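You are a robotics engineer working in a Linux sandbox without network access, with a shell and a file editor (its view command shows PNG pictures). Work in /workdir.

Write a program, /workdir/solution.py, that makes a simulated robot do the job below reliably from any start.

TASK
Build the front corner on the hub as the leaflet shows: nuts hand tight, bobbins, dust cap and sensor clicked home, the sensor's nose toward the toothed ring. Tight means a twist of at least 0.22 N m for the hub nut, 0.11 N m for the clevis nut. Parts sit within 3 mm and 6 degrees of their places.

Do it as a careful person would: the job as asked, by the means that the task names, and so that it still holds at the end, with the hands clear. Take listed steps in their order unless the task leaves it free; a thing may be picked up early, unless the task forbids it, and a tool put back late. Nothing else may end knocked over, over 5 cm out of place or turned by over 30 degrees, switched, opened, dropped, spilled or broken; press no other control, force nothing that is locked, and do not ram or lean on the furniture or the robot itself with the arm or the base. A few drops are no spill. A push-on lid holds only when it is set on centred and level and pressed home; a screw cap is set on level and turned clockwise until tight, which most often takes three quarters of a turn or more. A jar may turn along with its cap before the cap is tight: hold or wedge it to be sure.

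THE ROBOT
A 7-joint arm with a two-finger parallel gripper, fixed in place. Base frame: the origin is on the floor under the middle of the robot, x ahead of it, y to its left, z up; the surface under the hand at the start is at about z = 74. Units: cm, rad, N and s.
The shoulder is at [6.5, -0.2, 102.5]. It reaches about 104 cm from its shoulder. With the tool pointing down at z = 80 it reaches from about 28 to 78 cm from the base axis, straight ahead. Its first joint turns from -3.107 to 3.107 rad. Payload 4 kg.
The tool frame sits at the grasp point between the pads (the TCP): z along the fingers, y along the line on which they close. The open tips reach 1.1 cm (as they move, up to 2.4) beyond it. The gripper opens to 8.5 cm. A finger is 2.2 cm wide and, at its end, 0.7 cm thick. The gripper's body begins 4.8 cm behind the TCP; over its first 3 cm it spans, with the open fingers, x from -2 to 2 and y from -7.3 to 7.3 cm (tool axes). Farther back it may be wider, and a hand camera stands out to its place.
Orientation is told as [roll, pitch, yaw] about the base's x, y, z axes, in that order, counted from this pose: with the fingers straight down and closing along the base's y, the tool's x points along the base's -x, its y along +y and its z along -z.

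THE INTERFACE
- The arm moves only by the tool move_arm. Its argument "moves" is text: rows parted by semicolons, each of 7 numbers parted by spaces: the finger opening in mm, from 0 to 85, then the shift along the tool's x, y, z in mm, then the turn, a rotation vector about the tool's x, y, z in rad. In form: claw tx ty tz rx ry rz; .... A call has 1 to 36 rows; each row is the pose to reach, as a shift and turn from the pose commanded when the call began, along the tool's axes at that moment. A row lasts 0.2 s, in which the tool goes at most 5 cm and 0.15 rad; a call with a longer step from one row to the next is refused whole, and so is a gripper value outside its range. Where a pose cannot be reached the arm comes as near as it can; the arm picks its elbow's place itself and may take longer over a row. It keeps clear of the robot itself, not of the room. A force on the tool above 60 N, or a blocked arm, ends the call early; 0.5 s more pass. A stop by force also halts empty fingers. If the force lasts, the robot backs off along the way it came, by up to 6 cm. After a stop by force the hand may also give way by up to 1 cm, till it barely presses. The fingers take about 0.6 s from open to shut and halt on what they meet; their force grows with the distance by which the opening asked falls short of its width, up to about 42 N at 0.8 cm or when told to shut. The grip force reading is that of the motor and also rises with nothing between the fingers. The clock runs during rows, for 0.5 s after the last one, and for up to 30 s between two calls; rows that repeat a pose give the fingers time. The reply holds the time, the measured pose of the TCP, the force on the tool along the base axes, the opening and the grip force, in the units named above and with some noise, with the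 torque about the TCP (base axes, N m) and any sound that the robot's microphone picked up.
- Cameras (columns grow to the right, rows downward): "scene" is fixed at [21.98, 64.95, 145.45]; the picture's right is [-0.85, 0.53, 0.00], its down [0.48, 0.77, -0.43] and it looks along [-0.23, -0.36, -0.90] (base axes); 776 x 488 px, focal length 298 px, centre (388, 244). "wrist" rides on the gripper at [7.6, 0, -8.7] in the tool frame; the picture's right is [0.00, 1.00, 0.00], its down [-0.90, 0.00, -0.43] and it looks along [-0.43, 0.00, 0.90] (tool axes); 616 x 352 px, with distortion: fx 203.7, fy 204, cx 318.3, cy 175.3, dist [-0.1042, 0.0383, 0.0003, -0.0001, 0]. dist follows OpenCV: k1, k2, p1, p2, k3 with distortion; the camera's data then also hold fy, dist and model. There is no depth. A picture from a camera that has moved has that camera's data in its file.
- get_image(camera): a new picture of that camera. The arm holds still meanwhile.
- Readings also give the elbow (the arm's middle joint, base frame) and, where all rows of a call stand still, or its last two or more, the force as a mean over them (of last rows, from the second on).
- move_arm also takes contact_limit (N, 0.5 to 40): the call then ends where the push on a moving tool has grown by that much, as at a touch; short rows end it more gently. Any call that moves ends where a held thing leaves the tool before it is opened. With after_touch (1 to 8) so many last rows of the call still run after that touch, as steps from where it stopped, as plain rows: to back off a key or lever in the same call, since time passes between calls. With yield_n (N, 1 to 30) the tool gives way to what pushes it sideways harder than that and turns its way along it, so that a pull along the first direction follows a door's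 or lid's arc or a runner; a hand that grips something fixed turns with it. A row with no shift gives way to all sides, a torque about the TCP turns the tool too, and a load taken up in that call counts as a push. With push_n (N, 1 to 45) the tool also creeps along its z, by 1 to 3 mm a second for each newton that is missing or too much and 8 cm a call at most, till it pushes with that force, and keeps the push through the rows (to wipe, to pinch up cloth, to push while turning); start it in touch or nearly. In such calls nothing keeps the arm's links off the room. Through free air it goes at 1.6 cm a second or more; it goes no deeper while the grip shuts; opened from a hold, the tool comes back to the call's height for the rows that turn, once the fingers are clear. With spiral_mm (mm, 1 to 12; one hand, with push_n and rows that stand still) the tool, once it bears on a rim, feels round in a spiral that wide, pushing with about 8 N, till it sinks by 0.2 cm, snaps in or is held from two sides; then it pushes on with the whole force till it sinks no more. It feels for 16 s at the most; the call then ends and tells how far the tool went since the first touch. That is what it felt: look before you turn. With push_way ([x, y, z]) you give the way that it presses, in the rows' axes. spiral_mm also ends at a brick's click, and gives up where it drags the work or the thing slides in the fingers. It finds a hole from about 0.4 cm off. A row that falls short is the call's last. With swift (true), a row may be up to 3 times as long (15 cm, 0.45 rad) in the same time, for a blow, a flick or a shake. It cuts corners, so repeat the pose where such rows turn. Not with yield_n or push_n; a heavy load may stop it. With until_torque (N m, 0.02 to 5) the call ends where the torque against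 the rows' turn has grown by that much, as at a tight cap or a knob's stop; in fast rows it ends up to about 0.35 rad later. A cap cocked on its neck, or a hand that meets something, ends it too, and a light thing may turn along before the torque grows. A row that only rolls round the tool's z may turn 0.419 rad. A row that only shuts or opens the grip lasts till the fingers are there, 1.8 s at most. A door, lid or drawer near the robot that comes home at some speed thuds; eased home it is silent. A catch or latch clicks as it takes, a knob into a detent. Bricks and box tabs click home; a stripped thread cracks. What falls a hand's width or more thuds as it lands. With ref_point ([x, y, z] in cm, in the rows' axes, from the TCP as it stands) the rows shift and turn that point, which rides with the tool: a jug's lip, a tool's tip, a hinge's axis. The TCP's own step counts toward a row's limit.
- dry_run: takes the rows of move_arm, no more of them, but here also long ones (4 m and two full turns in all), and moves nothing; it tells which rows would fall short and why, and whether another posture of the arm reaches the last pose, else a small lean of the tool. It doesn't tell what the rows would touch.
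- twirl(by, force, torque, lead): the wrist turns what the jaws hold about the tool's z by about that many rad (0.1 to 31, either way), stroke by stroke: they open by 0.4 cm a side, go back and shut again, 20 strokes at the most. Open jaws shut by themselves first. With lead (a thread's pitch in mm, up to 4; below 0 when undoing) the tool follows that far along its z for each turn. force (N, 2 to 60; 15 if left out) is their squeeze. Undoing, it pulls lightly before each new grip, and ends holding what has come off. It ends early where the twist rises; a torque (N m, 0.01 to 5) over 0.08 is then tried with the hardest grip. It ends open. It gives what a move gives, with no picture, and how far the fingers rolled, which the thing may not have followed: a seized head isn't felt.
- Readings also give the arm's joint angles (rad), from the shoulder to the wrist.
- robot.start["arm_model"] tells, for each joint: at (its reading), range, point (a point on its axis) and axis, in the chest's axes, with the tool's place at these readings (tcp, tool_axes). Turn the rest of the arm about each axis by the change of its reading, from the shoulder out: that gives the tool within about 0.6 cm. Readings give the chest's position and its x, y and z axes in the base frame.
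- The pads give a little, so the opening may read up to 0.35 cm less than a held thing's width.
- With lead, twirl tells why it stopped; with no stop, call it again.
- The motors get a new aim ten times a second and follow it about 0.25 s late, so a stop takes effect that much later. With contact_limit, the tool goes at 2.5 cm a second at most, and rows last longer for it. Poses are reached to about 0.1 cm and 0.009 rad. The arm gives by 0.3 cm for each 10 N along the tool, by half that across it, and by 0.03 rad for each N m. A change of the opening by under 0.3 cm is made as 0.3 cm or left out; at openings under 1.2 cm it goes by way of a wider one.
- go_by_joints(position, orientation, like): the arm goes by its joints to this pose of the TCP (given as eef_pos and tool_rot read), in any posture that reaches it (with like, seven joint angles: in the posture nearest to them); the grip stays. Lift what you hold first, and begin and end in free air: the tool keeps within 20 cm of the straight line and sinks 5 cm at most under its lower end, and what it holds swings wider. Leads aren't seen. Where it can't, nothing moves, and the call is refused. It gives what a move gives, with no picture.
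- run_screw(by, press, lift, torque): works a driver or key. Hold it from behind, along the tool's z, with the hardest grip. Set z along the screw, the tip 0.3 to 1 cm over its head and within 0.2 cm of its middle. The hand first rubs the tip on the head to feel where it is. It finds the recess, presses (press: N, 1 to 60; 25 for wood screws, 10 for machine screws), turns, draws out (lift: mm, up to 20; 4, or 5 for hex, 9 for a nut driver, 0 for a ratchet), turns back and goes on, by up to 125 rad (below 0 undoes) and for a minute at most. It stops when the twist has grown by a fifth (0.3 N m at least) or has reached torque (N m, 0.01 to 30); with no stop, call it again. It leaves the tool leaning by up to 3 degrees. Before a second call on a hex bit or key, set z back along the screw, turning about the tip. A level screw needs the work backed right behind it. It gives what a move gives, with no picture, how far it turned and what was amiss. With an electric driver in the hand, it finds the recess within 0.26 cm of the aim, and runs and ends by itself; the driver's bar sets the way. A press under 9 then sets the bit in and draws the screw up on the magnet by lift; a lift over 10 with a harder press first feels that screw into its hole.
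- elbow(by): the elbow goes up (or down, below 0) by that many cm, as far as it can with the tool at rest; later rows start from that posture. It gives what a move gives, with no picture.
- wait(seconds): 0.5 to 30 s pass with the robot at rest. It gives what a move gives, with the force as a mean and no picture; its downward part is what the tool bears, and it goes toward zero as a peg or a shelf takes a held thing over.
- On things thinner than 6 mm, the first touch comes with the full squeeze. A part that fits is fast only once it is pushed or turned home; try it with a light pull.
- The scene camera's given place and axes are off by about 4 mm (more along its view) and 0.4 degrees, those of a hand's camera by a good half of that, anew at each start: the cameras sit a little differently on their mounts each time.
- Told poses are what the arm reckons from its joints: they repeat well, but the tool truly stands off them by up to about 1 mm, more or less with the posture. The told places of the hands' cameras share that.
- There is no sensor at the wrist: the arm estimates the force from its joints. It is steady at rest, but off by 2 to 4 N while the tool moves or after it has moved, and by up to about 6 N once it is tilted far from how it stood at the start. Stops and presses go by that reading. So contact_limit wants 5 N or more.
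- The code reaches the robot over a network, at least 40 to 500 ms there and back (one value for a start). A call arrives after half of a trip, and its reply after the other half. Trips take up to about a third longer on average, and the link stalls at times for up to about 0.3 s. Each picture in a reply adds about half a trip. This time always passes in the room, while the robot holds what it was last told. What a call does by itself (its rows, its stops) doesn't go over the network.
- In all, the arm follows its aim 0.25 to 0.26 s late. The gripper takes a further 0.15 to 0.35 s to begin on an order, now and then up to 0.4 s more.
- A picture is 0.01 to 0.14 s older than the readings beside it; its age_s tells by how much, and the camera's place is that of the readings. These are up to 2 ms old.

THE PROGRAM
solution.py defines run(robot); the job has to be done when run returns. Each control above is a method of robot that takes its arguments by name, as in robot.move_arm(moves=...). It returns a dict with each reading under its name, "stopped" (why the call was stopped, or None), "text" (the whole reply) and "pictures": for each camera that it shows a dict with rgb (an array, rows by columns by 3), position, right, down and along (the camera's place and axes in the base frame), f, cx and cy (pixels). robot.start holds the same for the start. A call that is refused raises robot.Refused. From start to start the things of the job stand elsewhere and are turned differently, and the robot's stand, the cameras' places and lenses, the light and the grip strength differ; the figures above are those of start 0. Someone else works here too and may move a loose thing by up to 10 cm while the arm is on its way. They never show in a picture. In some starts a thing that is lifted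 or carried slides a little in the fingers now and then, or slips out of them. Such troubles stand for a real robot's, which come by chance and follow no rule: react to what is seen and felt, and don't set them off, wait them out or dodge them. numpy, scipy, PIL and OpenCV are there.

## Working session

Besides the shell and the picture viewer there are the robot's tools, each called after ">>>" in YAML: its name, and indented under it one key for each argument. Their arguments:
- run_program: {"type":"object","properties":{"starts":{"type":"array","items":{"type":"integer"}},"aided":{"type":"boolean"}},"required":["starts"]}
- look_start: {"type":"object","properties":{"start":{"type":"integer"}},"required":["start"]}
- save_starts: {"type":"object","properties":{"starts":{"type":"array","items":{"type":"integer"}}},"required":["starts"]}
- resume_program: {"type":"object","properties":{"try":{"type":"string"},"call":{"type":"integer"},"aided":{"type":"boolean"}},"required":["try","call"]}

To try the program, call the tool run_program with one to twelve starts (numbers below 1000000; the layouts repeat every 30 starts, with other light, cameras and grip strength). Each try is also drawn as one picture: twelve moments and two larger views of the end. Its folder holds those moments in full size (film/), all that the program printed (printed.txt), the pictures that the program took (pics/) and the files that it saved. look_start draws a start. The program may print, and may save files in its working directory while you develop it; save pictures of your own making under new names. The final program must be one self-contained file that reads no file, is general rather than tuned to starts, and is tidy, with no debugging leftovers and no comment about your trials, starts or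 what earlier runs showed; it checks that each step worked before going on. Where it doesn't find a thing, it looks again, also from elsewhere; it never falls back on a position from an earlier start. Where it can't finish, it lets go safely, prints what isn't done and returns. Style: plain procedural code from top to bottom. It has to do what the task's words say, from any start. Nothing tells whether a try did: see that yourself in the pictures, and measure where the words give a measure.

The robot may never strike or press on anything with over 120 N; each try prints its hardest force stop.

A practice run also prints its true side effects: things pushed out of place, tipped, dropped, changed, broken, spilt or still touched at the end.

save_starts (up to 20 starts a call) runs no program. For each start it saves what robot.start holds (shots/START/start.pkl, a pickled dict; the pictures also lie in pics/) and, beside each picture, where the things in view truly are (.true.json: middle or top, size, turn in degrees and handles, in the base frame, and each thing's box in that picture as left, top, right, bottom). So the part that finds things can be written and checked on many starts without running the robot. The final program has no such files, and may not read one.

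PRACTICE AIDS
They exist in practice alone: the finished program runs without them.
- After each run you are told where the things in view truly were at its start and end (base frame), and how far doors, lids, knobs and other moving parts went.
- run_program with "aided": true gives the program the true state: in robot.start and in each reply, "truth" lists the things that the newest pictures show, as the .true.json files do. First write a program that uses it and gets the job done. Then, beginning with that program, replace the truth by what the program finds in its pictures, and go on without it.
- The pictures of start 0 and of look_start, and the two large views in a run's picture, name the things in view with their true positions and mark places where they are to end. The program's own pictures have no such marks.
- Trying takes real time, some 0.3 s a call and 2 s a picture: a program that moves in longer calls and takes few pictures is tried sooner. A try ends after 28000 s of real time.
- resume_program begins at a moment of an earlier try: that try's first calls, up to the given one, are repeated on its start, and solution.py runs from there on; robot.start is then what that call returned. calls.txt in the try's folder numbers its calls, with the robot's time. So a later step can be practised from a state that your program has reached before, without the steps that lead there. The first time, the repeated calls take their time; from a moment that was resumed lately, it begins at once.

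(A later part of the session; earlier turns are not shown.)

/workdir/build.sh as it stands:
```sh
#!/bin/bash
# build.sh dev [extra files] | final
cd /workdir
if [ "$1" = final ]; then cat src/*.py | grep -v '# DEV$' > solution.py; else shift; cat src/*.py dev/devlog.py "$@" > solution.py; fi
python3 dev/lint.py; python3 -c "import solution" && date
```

```bash
cd /workdir && cat src/80_place.py src/20_parts.py
```

```text
# ---------------------------------------------------------------- fitting a part

PALM_OVER_SPINDLE = 88.0  # the TCP's least height over the bench while the spindle is between the fingers

# How far aside, high and leaning these parts may look on their seats. The next part presses a seal or a bearing
# down, and the count of its turns tells more about a small nut than a picture does.
LEEWAY = {'seal ring': (2.5, 8.5, 0.08), 'bearing': (2.5, 8.5, 0.08), 'upright': (2.5, 2.5, 0.035),
          'clevis nut': (3.5, 4.5, 0.25)}


def measure_base(job, step, view, hiding):
    """The pose of what the part is fitted to, as this very view shows it."""
    model = MODELS.get(step['base'], HUB)
    others = [thing for thing in job['fixtures'] if thing[0] is not model and thing[0] is not LEAFLET]
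    seen, agreement = fit(model, job[step['base']], [view], (1, 1, 0.2, 0, 0, 0.01), 2.5, others + hiding)
    dbg('    base', round(agreement, 2), (twist_between(pose(), inv(job[step['base']]) @ seen) * [1, 1, 1, 1e3, 1e3, 1e3])[[0, 1, 2, 5]])  # DEV
    view['fits'].append((step['base'], seen))  # DEV
    return seen if agreement > 0.6 else job[step['base']]


def line_up(job, step):
    """Brings the held part just above where it engages. Returns the tool pose that would seat it."""
    kind = step['kind']
    tightest = pose((110, 0, 13) if kind == 'upright' else (0, 0, 0))
    for turn in range(5):
        view = look(job)
        held = held_pose(job, kind, view)
        if held is None:
            raise Setback(f'the {kind} is not in the fingers as it was')
        if norm((held - job['held'])[:3, 3]) > 1.5 or norm(twist_between(job['held'], held)[3:5]) > 0.06:
            job['held'] = held
            if kind == 'clevis nut':  # its stud guides it too little to make up for that
                raise Setback(f'the {kind} has slid in the fingers')
        seen = {**job, step['base']: measure_base(job, step, view, [(MODELS[kind], view['tool'] @ held)])}
        tool = min(seatings(seen, step, held), key=lambda T: norm(twist_between(job['tool'], T)[3:]))
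        if (awkwardness(shifted(tool, (step['short'] + 5) * UP), job['opening'] + 4, job['fixtures']) >= IMPOSSIBLE
                or not reachable(shifted(tool, step['entry'] * UP))):
            raise Setback(f'the {kind} cannot be fitted the way it is held')
        if kind == 'brake disc':
            tips = flat(z=held[2, 3])  # leaning outward keeps the hand's knuckle off the spindle
            tool = tool @ tips @ pose(turn=(-0.02 * np.sign(held[1, 3]), 0, 0)) @ inv(tips)
        goal = shifted(tool, (step['entry'] + 3) * UP)
        miss = twist_between(goal @ held @ tightest, job['tool'] @ held @ tightest)
        dbg('    off', miss * [1, 1, 1, 1e3, 1e3, 1e3])  # DEV
        if norm(miss[:2]) < 0.4 + 0.1 * turn and abs(miss[2]) < 1.5 and norm(miss[3:]) < 0.02:
            break
        if settle(job, goal, held @ tightest) and norm(miss[3:]) < 0.03 and kind != 'brake disc':
            break
    return tool, held


def slide_on(job, step, tool, feeling):
    """Lowers the lined-up part, if need be feeling for the way in. Tells whether it went on."""
    floor = job['bench'] + PALM_OVER_SPINDLE * (step['kind'] != 'bobbin')
    enough = max(tool[2, 3] + step['short'], floor)
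    slid_up = GRIPS[step['kind']][1] + tip_reach(job['opening']) - job['held'][2, 3]
    spare = (2.5 if step['kind'] in CLICKING else 1.5) + np.clip(slid_up, 0, 4)
    for limit in (6,) if feeling else (6, 10):
        if job['tool'][2, 3] > enough + spare:
            lower(job, job['aim'][2, 3] - max(enough - 4, floor), limit)
            dbg('    left', round(job['tool'][2, 3] - enough, 1))  # DEV
    if feeling and job['tool'][2, 3] > enough + spare:
        send(job, [job['aim']] * 4, push_n=8, spiral_mm=3)
        dbg('    left', round(job['tool'][2, 3] - enough, 1))  # DEV
        send(job, [job['tool']] * 2)
        if job['tool'][2, 3] > enough + spare:
            return slide_on(job, step, tool, False)
    return job['tool'][2, 3] < enough + spare


def put_on(job, step):
    """Brings the held part onto its seat, or as far as it goes without a push or a turn. Returns the seat."""
    kind = step['kind']
    travel(job, shifted(plan_seating(job, step, job['held'])[1], (step['entry'] + 18) * UP))
    job['clicked'] = False
    for attempt in range(4):
        tool, held = line_up(job, step)
        if kind == 'upright':  # once more right over the tall pin, on which it would tip before a touch is felt
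            tool, held = line_up(job, dict(step, entry=31))
        if kind == 'brake disc' or slide_on(job, step, tool, attempt > 0):
            return tool @ held
        move(job, shifted(job['tool'], (tool - job['tool'])[2, 3] * UP + (step['entry'] + 15) * UP), step=8)
    raise Setback(f'the {kind} does not go on')


def push_down(job, seat):
    """Runs the fingertips down both sides of the spindle: the seal ring may hang there, cocked about its grip."""
    turn = wrist_turn(job['aim'])
    tool = hand_at(seat[:3, 3] + 110 * UP, yaw_of(job['aim']) - np.copysign(PI / 2, turn))
    job['claw'] = 35
    move(job, shifted(tool, 4 * UP), tool)
    lower(job, 52, 15)
    dbg('    left', round(job['tool'][2, 3] - tool[2, 3] + 52, 1))  # DEV
    move(job, tool, step=20)


def click_home(job, step, seat):
    """Presses on the part's top with shut fingers until it clicks."""
    kind = step['kind']
    tool = hand_at(seat[:3, 3] + (MODELS[kind]['height'] + tip_reach(0)) * UP, yaw_of(job['aim']))
    set_claw(job, 0)
    move(job, shifted(tool, 6 * UP), step=10)
    lower(job, 10)
    dbg('    top at', round(job['tool'][2, 3] - tool[2, 3], 1))  # DEV
    if abs(job['tool'][2, 3] - tool[2, 3] - 1) < 3:
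        for force in (20, 33, 45):
            if force == 20 or not job['clicked']:
                send(job, [job['aim']] * 6, push_n=force)
        for _ in range(3):
            if not job['clicked']:
                send(job, [shifted(job['aim'], -2 * UP)] * 3)
    dbg('    top at', round(job['tool'][2, 3] - tool[2, 3], 1))  # DEV
    move(job, shifted(tool, 10 * UP), step=15)
    if not job['clicked']:
        raise Setback(f'the {kind} did not click')


def screw_down(job, step, seat, left):
    """Runs the nut down by what is left of its thread and tightens it, with less to spare if the fingers slip."""
    kind = step['kind']
    (pitch, tight), (width, tips, _) = THREADS[kind], GRIPS[kind]
    set_claw(job, width + 8)
    job['held'] = None
    for _ in range(8):
        tool = hand_at(seat[:3, 3] + (max(left, 0) + tips + tip_reach(width)) * UP, yaw_of(job['tool']))
        send(job, [shifted(tool, 3 * UP)] * 2 + [tool] * 3)
        torque = tight * (2.05 if left > -1 else 1.45)
        reply = note(job, job['robot'].twirl(by=10 * PI / 3, force=15, torque=torque, lead=pitch))
        job['claw'], left = job['opening'], left - reply['fingers rolled'] * pitch / (2 * PI)
        dbg('    left', round(left, 2))  # DEV
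        if reply['stopped']:
            break
    job['claw'] = width + 20
    send(job, [job['aim']] * 3 + [shifted(job['aim'], rise * UP) for rise in (8, 20, 50, 90)])
    take_posture(job, hand_at(job['aim'][:3, 3], bearing_of(seat[:3, 3])))
    if 'torque asked' not in (reply['stopped'] or ''):
        raise Setback(f'the {kind} did not come tight')


def misfit(job, step, T):
    """By how much a part is off its seat, as a share of what is allowed."""
    kind, off = step['kind'], inv(job[step['base']] @ step['seat']) @ T
    aside, height, lean = LEEWAY.get(kind, (2.5, 3.5 if kind in CLICKING else 2.5, 0.08))
    turn = abs(yaw_of(off)) * (kind == 'sensor') / (0.09 if job['clicked'] else 0.045)
    return max(norm(off[:2, 3]) / aside, abs(off[2, 3]) / height, np.arccos(min(off[2, 2], 1)) / lean, turn)


def hover_over(job, kind, T):
    job['claw'] = min(GRIPS[kind][0] + 20, 85)
    travel(job, hand_at(T[:3, 3] + 80 * UP, bearing_of(T[:3, 3])))


def inspect(job, step, expected):
    """Looks whether the part sits on its seat. Returns its pose."""
    kind = step['kind']
    job['claw'] = 85 if kind == 'brake disc' else max(job['claw'], 45)
    move(job, shifted(job['aim'], (max(expected[2, 3] + 85, job['bench'] + 165) - job['aim'][2, 3]) * UP))
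    for closely in (True,) if kind == 'sensor' else (False, True):
        views = look_around(job, expected[:3, 3], MODELS[kind]['reach']) if closely else [look(job)]
        seen = over_seat(job, kind, expected, views, (0, 4, 8))
        if seen is not None and misfit(job, step, seen) < 1:
            return seen
    raise Setback(f'the {kind} does not sit on its seat')


# ---------------------------------------------------------------- the things of the job

STUD_X, STUD_Y = -80.0, 22.0
BOBBIN_CIRCLE = 56.2
NOTCHES = repeated(circle(6.35, BOBBIN_CIRCLE), 6, PI / 6)
STUD_HOLES = mirrored(circle(4.4, 0, STUD_Y))
CLEVIS_FACE = joined(box(-15, 15, -33, 33, 5.3), mirrored(box(-45.9, 0, 7.9, 15, 1.5)), box(-19, 0, -12, 12))
DRILLINGS = [repeated(circle(2.1, 69.15 + 7 * row), 18, np.radians(5 * row)) for row in range(3)]
UPRIGHT_FACE = joined(circle(35.65), box(-70, 39, -19.1, 19.1), taper(38.3, 19.1, 110, 13), circle(13, 110),
                      box(-97, -63, -34, 34, 6))
UPRIGHT_HOLES = [circle(29.5), circle(8.7, -50), circle(5.2, 45), circle(7.8, 67), circle(6.3, 87), circle(5.3, 110)]

# The hub's frame lies on the bench under the spindle, with x toward the tall pin.
HUB = body(140, (box(-100, 128, -82, 82), 0, 8.6, 't'), (circle(48), 8.6, 25, ''),
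           (repeated(circle(6, 76), 3), 8.6, 41, 't'),
           (cut(circle(55.6), NOTCHES, repeated(circle(7.3, 40), 6)), 42.5, 46.2, 't'),
           (circle(22), 47, 53, ''), (circle(15), 53, 125, ''), (circle(12), 125, 135, ''),
           (circle(9, 110), 8.6, 75, ''), (circle(4.7, 110), 75, 105, ''))

# The leaflet's frame lies in the middle of its foot; it leans back along y.
LEAFLET = body(225, *[(box(-215, 215, 0.45 * z - 3, 200), z, z + 40, '') for z in range(0, 280, 40)])

# A part's frame lies in its underside.
MODELS = {
    'brake disc': body(94, (cut(ring(90.1, 56.4), NOTCHES, *DRILLINGS), 0, 4.6, 'T')),
    'upright': body(126, (cut(UPRIGHT_FACE, *UPRIGHT_HOLES), 13, 35, 'T'), (ring(35.6, 23), 0, 26, ''),
                    (mirrored(circle(3.6, STUD_X, STUD_Y)), 35, 59.2, 'T')),
    'bobbin': body(12, (ring(9.1, 4.1), 9.1, 18.4, 'tb'), (circle(6), 0, 9.1, '')),
    'shim': body(37, (cut(box(-14.8, 14.8, -32.8, 32.8, 4.7), STUD_HOLES), 0.2, 3.3, 'tb')),
    'spacer': body(22, (ring(19.2, 15.95), 0.25, 14.1, 'tb')),
    'hub nut': body(27, (cut(hexagon(40.75), circle(14.9), ring(40, 23.1)), 0.3, 12, 'Tb')),
    'dust cap': body(19, (circle(15.85), -0.4, 11.5, 'tb'), (circle(13), 11.5, 13, '')),
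    'clevis': body(50, (cut(CLEVIS_FACE, STUD_HOLES), 0, 11.5, 't')),
    'seal ring': body(28, (ring(24.9, 15.3), 1, 6.8, 'tb')),
    'toothed ring': body(31, (cut(gear(24.9, 28, 24), circle(15.35)), 0, 9.8, 't')),
    'bearing': body(30, (ring(23.9, 19), 11.5, 13.1, 'T'), (ring(27.5, 15.3), 0, 11.5, '')),
    'sensor': body(18, (circle(7.9), 12, 34.3, 'tb'), (box(-14.5, -7, -3.9, 3.9), 19.6, 26, 'Tb'),
                   (circle(5), 0, 12, ''), (circle(6.5), 34.3, 36, '')),
    'clevis nut': body(11, (circle(3), 11, 11, ''),
                       (cut(hexagon(13.5), circle(4.35), ring(20, 7.4)), 0, 11, 'T')),
}

# What these parts are laid out on, roughly.
RESTS = {
    'brake disc': body(100, (repeated(box(26, 38, -95, 95), 2), -16, 0, 'T')),
    'bobbin': body(35, (circle(32), -5, 9, '')),
    'sensor': body(37, (circle(34), -5, 12, '')),
    'shim': body(37, (box(-22, 22, -20, 20), -12, -1, '')),
}

# How many there are, how often each repeats in a turn, how high it lies over the bench when laid out,
# and the colours of its first layers.
KINDS = {
    'brake disc': (1, 6, 16, ('grey',)),
    'upright': (1, 1, 0, ('grey',)),
    'bobbin': (6, 0, 5, ('red', 'red')),
    'shim': (1, 2, 12, ('purple',)),
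    'spacer': (1, 0, 0, ('green',)),
    'hub nut': (1, 6, 0, ('blue',)),
    'dust cap': (1, 0, 0, ('yellow',)),
    'clevis': (1, 1, 0, ('black',)),
    'seal ring': (1, 0, 0, ('black',)),
    'toothed ring': (1, 24, 0, ('black',)),
    'bearing': (2, 0, 0, ('orange',)),
    'sensor': (1, 1, 5, ('black', 'orange', 'grey')),
    'clevis nut': (2, 6, 0, ('hollow', 'brass')),
}

# The leaflet's steps: the part, what it is fitted to, its seat there, how far above the seat it begins to
# engage, and how far above the seat the hand is done with lowering it.
STEPS = [dict(zip(('kind', 'base', 'seat', 'entry', 'short'), row)) for row in (
    ('brake disc', 'hub', flat(z=41.6), 8, 11),
    *[('bobbin', 'hub', flat(yaw=PI / 6 + k * PI / 3) @ flat(BOBBIN_CIRCLE, 0, 37), 10, 1.5)
      for k in (0, 3, 1, 4, 2, 5)],
    ('seal ring', 'hub', flat(z=53.6), 82, 57),
    ('bearing', 'hub', flat(z=62), 73, 5),
    ('spacer', 'hub', flat(z=74.5), 61, 0),
    ('upright', 'hub', flat(z=62), 73, 0),
    ('bearing', 'hub', flat(z=88.5), 47, 7),
    ('toothed ring', 'hub', flat(z=102), 33, 0),
    ('hub nut', 'hub', flat(z=112), 23, 6.3),
    ('dust cap', 'hub', flat(z=126), 9, 1),
    ('sensor', 'upright', flat(45, 0, 22.8), 12, 1.3),
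    ('shim', 'upright', flat(STUD_X, 0, 35), 24, 3.5),
    ('clevis', 'upright', flat(STUD_X, 0, 38), 21, 0),
    ('clevis nut', 'upright', flat(STUD_X, STUD_Y, 50), 9, 6.2),
    ('clevis nut', 'upright', flat(STUD_X, -STUD_Y, 50), 9, 6.2))]
ROUND = [kind for kind in KINDS if MODELS[kind]['reach'] < 35]  # these may come to lie on their sides
CLICKING = ('bobbin', 'dust cap', 'sensor')

# The pitch, and the least torque that counts as tight in N m.
THREADS = {'hub nut': (1.5, 0.22), 'clevis nut': (1.0, 0.11)}

# Each colour is above zero where it holds. Its arguments tell how much lighter, redder and bluer than
# the bench's wood a pixel is, as logarithms.
COLOURS = {
    'wood': lambda light, red, blue: [0.17 - blue, blue + 0.35, red + 0.2, 0.25 - red, light + 1.0],
    'grey': lambda light, red, blue: [blue - 0.17, 0.55 - blue, -0.07 - red, red + 0.4, light + 0.5],
    'black': lambda light, red, blue: [blue - 0.1, 0.65 - blue, 0.05 - red, red + 0.45, (-0.3 - light) / 2],
    'hollow': lambda light, red, blue: [(-0.85 - light) / 7, 0.45 - red, 0.55 - blue],
    'red': lambda light, red, blue: [(red - 0.5 + 0.5 * blue) / 3, 0.65 - blue],
    'orange': lambda light, red, blue: [1.3 * (red + blue - 0.16), red + 0.05, 0.45 - blue, light + 0.9],
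    'yellow': lambda light, red, blue: [-0.35 - blue, red + 0.3, light + 0.4],
    'brass': lambda light, red, blue: [1.5 * (-0.15 - blue - 0.5 * red), 0.2 - red, red + 0.25],
    'green': lambda light, red, blue: [-0.35 - red, 0.2 - blue],
    'blue': lambda light, red, blue: [-0.35 - red, blue - 0.55],
    'purple': lambda light, red, blue: [red - 0.02, blue - 0.6],
}
```

```bash
cd /workdir && cat src/65_search.py
```

```text
# ---------------------------------------------------------------- finding a part that has fallen or been moved

def middle_of(kind, T):
    return apply(T, MODELS[kind]['height'] / 2 * UP)


def foot_of(kind, T):
    return apply(T, MODELS[kind]['hull'])[:, 2].min()


def telling_layer(kind):
    return int(kind in ('sensor', 'clevis nut'))


def turned_over(T, bottom, top):
    return T @ pose((bottom + top) * UP, (PI, 0, 0))


def look_around(job, place, size):
    """Pictures of a place from three sides."""
    job['claw'], views = 85, []
    out, height, tilt = bearing_of(place), 150 + 1.2 * size, np.clip((size - 20) / 200, 0, 0.45)
    for back, aside in ((0.2, 0.65), (0.5, 0), (0.2, -0.65)):
        T = overhead(apply(flat(*place, out), (76 - back * height, aside * height, 0)), out, height, tilt)
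        travel(job, shifted(T, rise_over(obstacles(job), apply(T, hand_points(85))) * UP))
        views.append(look(job))
    return views


def accounted_for(things, colour, points, eye):
    """Which lines of sight, from the eye to these points, meet a body that has this colour."""
    alike = [MODELS[kind] for kind in KINDS if colour in KINDS[kind][3]]
    return hidden(points, eye, [thing for thing in things if any(thing[0] is model for model in alike)])


def patches(job, kind, view, things):
    """The places at which a view shows a patch of the part's colour and size, apart from these things."""
    colour, size = KINDS[kind][3][telling_layer(kind)], 6 if kind == 'sensor' else MODELS[kind]['reach']
    eye = view['camera'][:3, 3]
    grid = ground_grid(eye * (1, 1, 0) + job['bench'] * UP, 1.4 * (eye[2] - job['bench']), 2)
    mask = coloured(view, colour, grid) > 0.5
    known = np.zeros(mask.shape, np.uint8)
    known[mask] = accounted_for(things, colour, grid[mask], eye)
    mask = cv2.medianBlur((mask > cv2.dilate(known, np.ones((5, 5), np.uint8))).astype(np.uint8), 3)
    for loop in cv2.findContours(mask, cv2.RETR_EXTERNAL, cv2.CHAIN_APPROX_SIMPLE)[0]:
        middle, radius = cv2.minEnclosingCircle(loop)
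        if 0.4 * size < 2 * radius < 3 * size:
            foot = grid[0, 0] + 2 * np.r_[middle, 0]
            sight = eye + (foot - eye) * np.arange(60, eye[2] - foot[2] - 6, 2)[:, None] / (eye[2] - foot[2])
            place = sight[np.argmax(np.r_[solid(things, sight - 7 * UP)[:-1], True])]
            halo = np.array([[foot + (2 * radius + 12) * heading(a) for a in np.arange(0, 2 * PI, 0.2)]])
            leaflet = [thing for thing in things if thing[0] is LEAFLET]
            on_bench = (coloured(view, 'wood', halo)[0] > 0.5) | hidden(halo[0], eye, things)
            if (2 * radius * norm(place - eye) / norm(foot - eye) < 1.5 * size
                    and np.mean(on_bench & ~hidden(halo[0], eye, leaflet)) > 0.55):
                yield place, cv2.contourArea(cv2.convexHull(loop)) / (PI * radius ** 2)


def likely_places(job, kind, views, lost_at):
    """Where the part may lie. Full patches that several views show near where it was lost come first."""
    things, apart, places = obstacles(job), MODELS[kind]['reach'] + 12, []
    found = [patch for view in views for patch in patches(job, kind, view, things)]
    for view in views:
        below = view['camera'][:3, 3] * (1, 1, 0) + (job['bench'] + KINDS[kind][2]) * UP
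        found += [(middle_of(kind, T), 1) for score, T in sightings(kind, view, below, 200, things) if score > 0.5]

    def merit(patch):
        support = sum(fullness for place, fullness in found if norm(place - patch[0]) < apart)
        return min(support, 2) + patch[1] - norm((patch[0] - lost_at)[:2]) / 150

    for place, _ in sorted(found, key=merit, reverse=True):
        if all(norm(place - other) > apart for other in places):
            places.append(place)
    return places


def colour_match(model, T, evidence):
    """How much of a body's outline in the pictures has its colours, less how much has not; and the sum."""
    balance = area = 0.0
    for points, ways, shades in evidence:
        starts, ways = apply(inv(T), points), ways @ T[:3, :3]
        hits = np.array([pierces(model, starts, ways, -300, 300, [layer]) for layer in range(len(shades))])
        shown = np.where(hits, shades, -1).max(axis=0)[hits.any(axis=0)]
        balance, area = balance + shown.sum(), area + np.abs(shown).sum()
    return balance, area


def climb(model, T, evidence, steps, freedoms):
    """Shifts and turns a body about its middle, in ever finer steps, for as long as it matches better."""
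    middle, best = flat(z=model['height'] / 2), colour_match(model, T, evidence)[0]
    units = np.diag([1, 1, 1] + [1.5 / model['reach']] * 3)[:freedoms]
    for step in steps:
        before = -np.inf
        while best > before:
            before = best
            for twist in step * np.r_[units, -units]:
                moved = nudged(T @ middle, twist) @ inv(middle)
                best, T = max((best, T), (colour_match(model, moved, evidence)[0], moved), key=lambda trial: trial[0])
    return best, T


def match_outline(kind, views, place, things):
    """The pose, any way up, in which a part best fills the patches of its colours near a place, and how well."""
    model, (_, repeats, _, colours) = MODELS[kind], KINDS[kind]
    cell, middle = max(1.0, model['reach'] / 24), flat(z=model['height'] / 2)
    grid = ground_grid(place, 1.3 * model['reach'] + 20, cell)
    points, evidence = grid.reshape(-1, 3), []
    for view in views:
        eye = view['camera'][:3, 3]
        ways = (eye - points) / norm(eye - points)[:, None]
        free = from_above(view, grid)[1].ravel() & ~hidden(points + 8 * ways, eye, things)
        evidence.append((points, ways, [(2 * coloured(view, colour, grid).ravel() - 1) * free
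                                        * ~accounted_for(things, colour, points - 30 * ways, eye) for colour in colours]))
    turns = [flat(yaw=yaw) for yaw in np.arange(0, 2 * PI / (repeats or 24), PI / 6)]
    if kind in ROUND:
        turns += [turn @ pose(turn=(0, PI, 0)) for turn in turns]
        turns += [flat(yaw=yaw) @ pose(turn=(0, 1.4, 0)) @ flat(yaw=spin) for yaw in np.arange(0, 2 * PI, PI / 6)
                  for spin in ((-PI / 2, 0, PI / 2) if repeats == 1 else (0,))]
    guesses = [pose(place) @ turn @ inv(middle) for turn in turns]
    for steps, freedoms, kept in (((5, 2), 3, 8), ((3, 1.5), 6, 2), ((0.8, 0.4), 6, 1)):
        trials = [climb(model, T, evidence, cell * np.array(steps), freedoms) for T in guesses]
        guesses = [T for _, T in sorted(trials, key=lambda trial: -trial[0])[:kept]]
    balance, area = colour_match(model, guesses[0], evidence)
    return guesses[0], balance / max(area, 150)


def wrong_way_round(views, T):
    """Whether the dust cap shows its dark inside where its top should be."""
    votes = 0.0
    for view in views:
        eye = apply(inv(T), view['camera'][:3, 3]) - 6 * UP
        circles = [[r * heading(a) + 12 * (eye[2] > 0) * UP for a in np.arange(0, 2 * PI, 0.2)] for r in (9, 14.2)]
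        inner, rim = sample(tints(view), project(view, apply(T, circles)))[..., 0].mean(axis=1)
        votes += (rim - inner - 0.12) * eye[2] / norm(eye)
        dbg('      hollow', round(rim - inner, 2), round(eye[2] / norm(eye), 2))  # DEV
    return votes > 0


def stem_up(views, T):
    """Whether the dark mouth of a bobbin's bore lies a stem's length above its head, which is where T has it."""
    mouths = apply(T, [[1.2 * heading(a) + z * UP for a in range(6)] for z in (18, 27)])
    low, high = np.mean([sample(tints(view), project(view, mouths))[..., 0] for view in views], axis=(0, 2))
    red = np.mean([sample(view['image'], project(view, mouths))[..., 0] for view in views], axis=(0, 2)); dbg('      stem', round(low - high, 2), red)  # DEV
    return high < low


def examine(job, kind, views, place):
    """The pose of the part that these views show near a place, or None."""
    model, things, repeats = MODELS[kind], obstacles(job), KINDS[kind][1]
    T, match = match_outline(kind, views, place, things)
    face = model['layers'][telling_layer(kind)][1:3]
    from_below = (inv(T) @ views[1]['camera'])[2, 3] < 0  # most outlines do not tell the two faces apart
    if from_below and kind != 'sensor' and (kind != 'bobbin' or T[2, 2] < -0.9):
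        T = turned_over(T, *face)
    if standing(T):
        spins = np.linspace(0, 2 * PI / repeats, 12 if kind == 'brake disc' else 3, False) if repeats > 2 else (0,)
        guesses = [start @ flat(yaw=spin) for start in (T, flat(*T[:3, 3], yaw_of(T))) for spin in spins]
        T, agreement = max((fit(model, guess, views, (4, 4, 4, 0.1, 0.1, 0.1), 4, things) for guess in guesses),
                           key=lambda result: result[1])
        dbg('      edges', round(agreement, 2))  # DEV
        match = (match + 3 * agreement - 1.6) / 2
        if lean_of(T) < 1.8 / model['reach']:
            T = flat(*(apply(T, model['height'] * UP) - model['height'] * UP), yaw_of(T))
        if kind == 'bobbin' and stem_up(views, T):
            T = turned_over(T, *face)
    else:
        seen, agreement = fit(model, T, views, (1.5, 1.5, 1.5, 0.15, 0.15, 0.15), 2.5, things)
        dbg('      edges', round(agreement, 2), (inv(job['hub']) @ T)[:3, 2])  # DEV
        T = seen if agreement > 0.8 else T
        if abs(T[2, 2]) < (0.3 if kind == 'sensor' else 0.2):
            middle = flat(z=model['height'] / 2)
            T = nudged(T @ middle, np.r_[0, 0, 0, T[2, 2] * np.cross(UP, T[:3, 2])]) @ inv(middle)
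    if kind == 'dust cap' and wrong_way_round(views, T):
        T = turned_over(T, *face)
    over = foot_of(kind, T) - job['bench']
    dbg('NOTE examine', kind, round(match, 2), 'at', apply(inv(job['hub']), middle_of(kind, T)).round(), (inv(job['hub']) @ T)[:3, 2], 'over', round(over, 1))  # DEV
    for view in views: view['fits'].append((kind, T))  # DEV
    return shifted(T, -over * (over < 2.5) * UP) if match > 0.45 and over > -7 else None


def in_colour(kind, T, views, things):
    """How much of a part's telling face has its colour in these views."""
    model, layer, shares = MODELS[kind], telling_layer(kind), [0.0]
    for view in views:
        chosen = showing(model, T, view, things)
        chosen = chosen[model['points'][chosen, 2] == model['layers'][layer][2]]
        if len(chosen):
            faces = apply(T, [(model['points'] - inward * model['normals'])[chosen] for inward in (1.2, 2.5)])
            shares += list(coloured(view, KINDS[kind][3][layer], faces).max(axis=0))
    return np.mean(shares)


def over_seat(job, kind, seat, views, heights):
    """The pose of a part that these views show at about one of these heights over its seat, or None."""
    lean = 0.02 if len(views) == 1 else 0.08
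    fits = [fit(MODELS[kind], seat @ flat(z=z, yaw=yaw), views, (0.7, 0.7, 3, lean, lean, 0.15), 4, job['fixtures'])
            for z in heights for yaw in ((0, 0.35, -0.35) if kind in (*THREADS, 'sensor') else (0,))]
    seen, agreement = max(fits, key=lambda result: result[1])
    colour = in_colour(kind, seen, views, job['fixtures'])
    dbg('RES', kind, round(agreement, 2), apply(inv(seat), seen[:3, 3]), 'lean', round(lean_of(seen), 3), 'yaw', round(wrap(yaw_of(inv(seat) @ seen), 2 * PI / (KINDS[kind][1] or 1)), 3), 'colour', round(colour, 2))  # DEV
    for view in views: view['fits'].append((kind, seen))  # DEV
    edges_suffice = KINDS[kind][3] == ('black',) or (kind == 'sensor' and len(views) > 1)
    return seen if agreement > 0.6 and (colour > 0.55 or edges_suffice) else None


def lookouts(job, lost_at):
    """Ever wider looks: around where a part was lost, over the whole bench, and under the hub's overhangs."""
    yield look_around(job, lost_at, 70)
    yield survey(job)
    for along, outward in ((-130, 0), (0, -110), (130, 0), (0, 110)):
        yield look_around(job, apply(job['hub'], (along, outward, 0)), 15)


def search(job, step):
    """The pose of a part that has just been lost or missed, or None."""
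    kind, seat = step['kind'], job[step['base']] @ step['seat']
    size, lost_at, tried = MODELS[kind]['reach'], job['last seen'][:3, 3] * (1, 1, 0) + job['bench'] * UP, []
    if norm((lost_at - seat[:3, 3])[:2]) < 30 + size:
        T = over_seat(job, kind, seat, look_around(job, seat[:3, 3], size), range(0, step['entry'] + 2, 4))
        if T is not None:
            return T
    for views in lookouts(job, lost_at):
        update_stock(job, views)
        places = [at for at in likely_places(job, kind, views, lost_at) if all(norm(at - old) > size for old in tried)]
        for place in places[:len(views) // 2 + 1]:
            tried.append(place)
            T = examine(job, kind, look_around(job, place, size), place)
            if T is not None:
                return T
    return None
```

```bash
cd /workdir && ls runs | tail -12; cat R G P; cat dev/drop.py /tmp/stop.py; cat dev/mk.py; ./R 048_start119 | cut -c1-260 | tail -20
```

```text
047_start116
047_start118
047_start119
047_start120
048_start100
048_start101
048_start110
048_start115
048_start116
048_start118
048_start119
048_start120
#!/bin/bash
# R run : one line per step for each try of that run
python3 - "$@" <<'P'
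import sys,glob,re
for d in sorted(glob.glob(f'runs/{sys.argv[1]}*')):
    print('#####',d); out=[]; t=''
    for l in open(d+'/log.txt'):
        l=l.rstrip()
        if m:=re.match(r'  #(\d+) t=(\d+)',l): t=m[1]
        nums=lambda s:[float(x) for x in re.search(r'\[(.*?)\]',s)[1].split()]
        if l.startswith('== '): out.append('\n'+l[3:].split(':')[0]+':')
        elif m:=re.match(r'    close .*?\[\((\d\.\d+)',l): out.append('c'+m[1]) if float(m[1])<.6 else 0
        elif l.startswith('    held'):
            c=nums(l); a=float(re.search(r' (\d\.\d+) \[',l)[1])
            out.append(f'H{a}[{c[0]:.1f} {c[2]:.1f} {c[4]:.0f} {c[5]:.0f}]' if a<.85 or max(map(abs,c[:3]))>1.2 or max(map(abs,c[3:]))>50 else 'h')
        elif l.startswith('      closely') and out[-1][0]=='H': out.append(f'({l.split()[1]} {nums(l)[0]:.1f})')
        elif l.startswith('    left'): out.append('L'+l.split()[1])
        elif l.startswith('    top at'): out.append('T'+l.split()[2])
        elif l.startswith('RES'):
            c=nums(l); a=re.search(r' (\d\.\d+) \[',l)[1]; m=re.search(r'lean (\S+) yaw (\S+)',l); a+=('c'+l.split()[-1])*('colour' in l and float(l.split()[-1])<.7)
            out.append(f'={a}({c[0]:.1f} {c[1]:.1f} {c[2]:.1f})'+(f' lean{m[1]}' if float(m[1])>.025 else '')+(f' yaw{m[2]}' if 'sensor' in l or 'disc' in l else ''))
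        elif l.startswith(('SETBACK','DOUBT','NOTE')): out.append(f'#{t} '+re.sub(r' +',' ',l.replace('NOTE ','').replace('SETBACK','!!').replace('. ',' ')))
        elif 'heard' in l: out.append(re.search(r'heard: ([^|]*)',l)[1].strip())
        if l.startswith('  #') and 'left the tool' not in l and 'stopped' in l and 'touch' not in l and 'torque asked' not in l: out.append(f'#{t} <'+l[l.index('stopped'):][:70]+'>')
    print(' '.join(out).strip()); print(t,[l for l in open(d+'/log.txt') if l.startswith('== ')][-1].split('call')[1].strip())
P
#!/bin/bash
# G run_start firstcall lastcall [width]
awk -v a=$2 -v b=$3 '{ if (match($0,/^  #[0-9]+/)) t=substr($0,4,RLENGTH-3)+0; if (t>=a && t<=b && $0 !~ /picture/) print }' runs/$1/log.txt | sed 's/  */ /g; s/the commanded pose is now the measured one//' | cut -c1-${4:-190}
#!/bin/bash
# P run_start a b : picture numbers between calls
grep picture runs/$1/log.txt | awk -v a=$2 -v b=$3 '{n=substr($1,2)+0; if (n>=a && n<=b) printf "%s=%s:%s ", $1, $3, substr($4,1,8)} END {print ""}'
# forces one drop on the way to the seat for the kinds in DROPS
_travel = travel; DROPPED = set(); RNG = []
def travel(job, goal):
    n = len(job['to do'])
    if sys._getframe(1).f_code.co_name != 'put_on' or n in DROPPED or 20 - n not in DROPS: return _travel(job, goal)
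    if not RNG: RNG.append(np.random.default_rng(int(job['hub'][0, 3] * 100)))
    DROPPED.add(n); kind = job['taken']['kind']
    rows = []; real = globals()['drive']; globals()['drive'] = lambda j, r, g: rows.extend(r + [g] * 5)
    _travel(job, goal); globals()['drive'] = real
    k = int((len(rows) - 5) * RNG[0].uniform(0.0, 0.95)); rows = [within_reach(T) for T in rows[:k + 3]]
    if k > 30: real(job, rows[:k - 20], rows[k - 20]); rows = rows[k - 20:]; k = 20
    w = min(GRIPS[kind][0] + 5, 85); begin = job['aim']
    text = '; '.join(' '.join(f'{v:.5f}' for v in np.r_[job['claw'] if i < k else w, twist_between(pose(), inv(begin) @ T)]) for i, T in enumerate(rows))
    note(job, job['robot'].move_arm(moves=text)); job['held'] = None; job['claw'] = w
    raise Setback(f"FORCED drop at {apply(inv(job['hub']), job['tool'][:3, 3]).round()}")

DROPS = (5, 6, 10, 12, 13, 15, 16, 17, 18); STOP = 15; STEPS = STEPS[:1] + STEPS[5:]
# python dev/mk.py run state script : solution.py that resumes from a snapshot
import sys, pickle, base64, glob, os
run = (glob.glob(f'runs/{sys.argv[1]}') or sorted(glob.glob(f'runs/{sys.argv[1]}*')))[-1]
blob = [b for k, b in pickle.load(open(run + '/states.pkl', 'rb')).items() if sys.argv[2] in (k, k.split()[0])][0]
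open('/tmp/blob.py', 'w').write(f'BLOB = {base64.b64encode(blob)!r}\n')
os.system('bash build.sh dev /tmp/blob.py ' + ' '.join(sys.argv[3:]))
print('try', os.path.basename(run), 'call', pickle.loads(blob)['calls'] - 1)
##### runs/048_start119
0 brake disc: h h h =0.91(0.1 0.0 -1.2) yaw-0.005 
1 bobbin: #49 !! FORCED drop at [-48 28 101.] =0.94(0.2 0.6 2.0) lean0.047 T1.7 snap T0.1 =1.0(-0.5 0.0 -1.4) 
2 bobbin: #74 !! FORCED drop at [-71 -57 113.] #88 examine bobbin 0.92 at [-128 -30 9.] [-0 -0 -1.] over 0.1 #88 retrieve 12.6 tilt -0.45 wrist 1.14 width 19 #96 lay tilt 1.12 wrist -1.4 [ 433 -174 12.] 0.0 #107 stock clevis nut 1 [(0.95, 428, -43), (0.66, 427
3 seal ring: H0.77[0.6 -1.3 42 22] (0.79 -0.3) L-4.0 L-1.2 =1.0(-0.2 -1.1 0.2) lean0.031 
4 bearing: c0.51 h L-3.6 =1.0(-0.4 0.2 -3.7) 
5 spacer: H0.97[-1.3 1.5 -18 13] (0.97 -0.8) L-0.4 =0.87(0.2 0.5 1.3) lean0.036 
6 upright: #203 !! FORCED drop at [ 80 22 160.] =0.24c0.28(-0.3 -1.1 3.8) lean0.055 #223 examine upright 0.88 at [134 79 35.] [0.13 0.1 0.99] over -0.1 h h h L-0.1 =0.98(0.1 0.1 -0.3) 
7 bearing: h L13.3 L-0.5 =1.0(-0.3 0.2 -1.0) 
8 toothed ring: #267 !! FORCED drop at [ 141 -174 84.] #281 examine toothed ring 1.0 at [ 141 -176 4.] [0 0 1.] over -0.5 h L0.0 =0.77(-0.5 0.3 -1.5) 
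9 hub nut: #302 !! FORCED drop at [ 10 -6 176.] =0.28c0.0(-0.5 0.1 -2.4) lean0.03 #322 examine hub nut 0.85 at [ 24 -120 5.] [0 0 1.] over -0.4 H0.97[-1.0 1.3 -21 -2] (0.97 -0.4) L-4.5 L3.8 L1.3 L-1.2 L-3.7 L-6.2 L-8.7 L-11.2 L-13.7 #351 !! the hub nut did not
421 295 real 706
```

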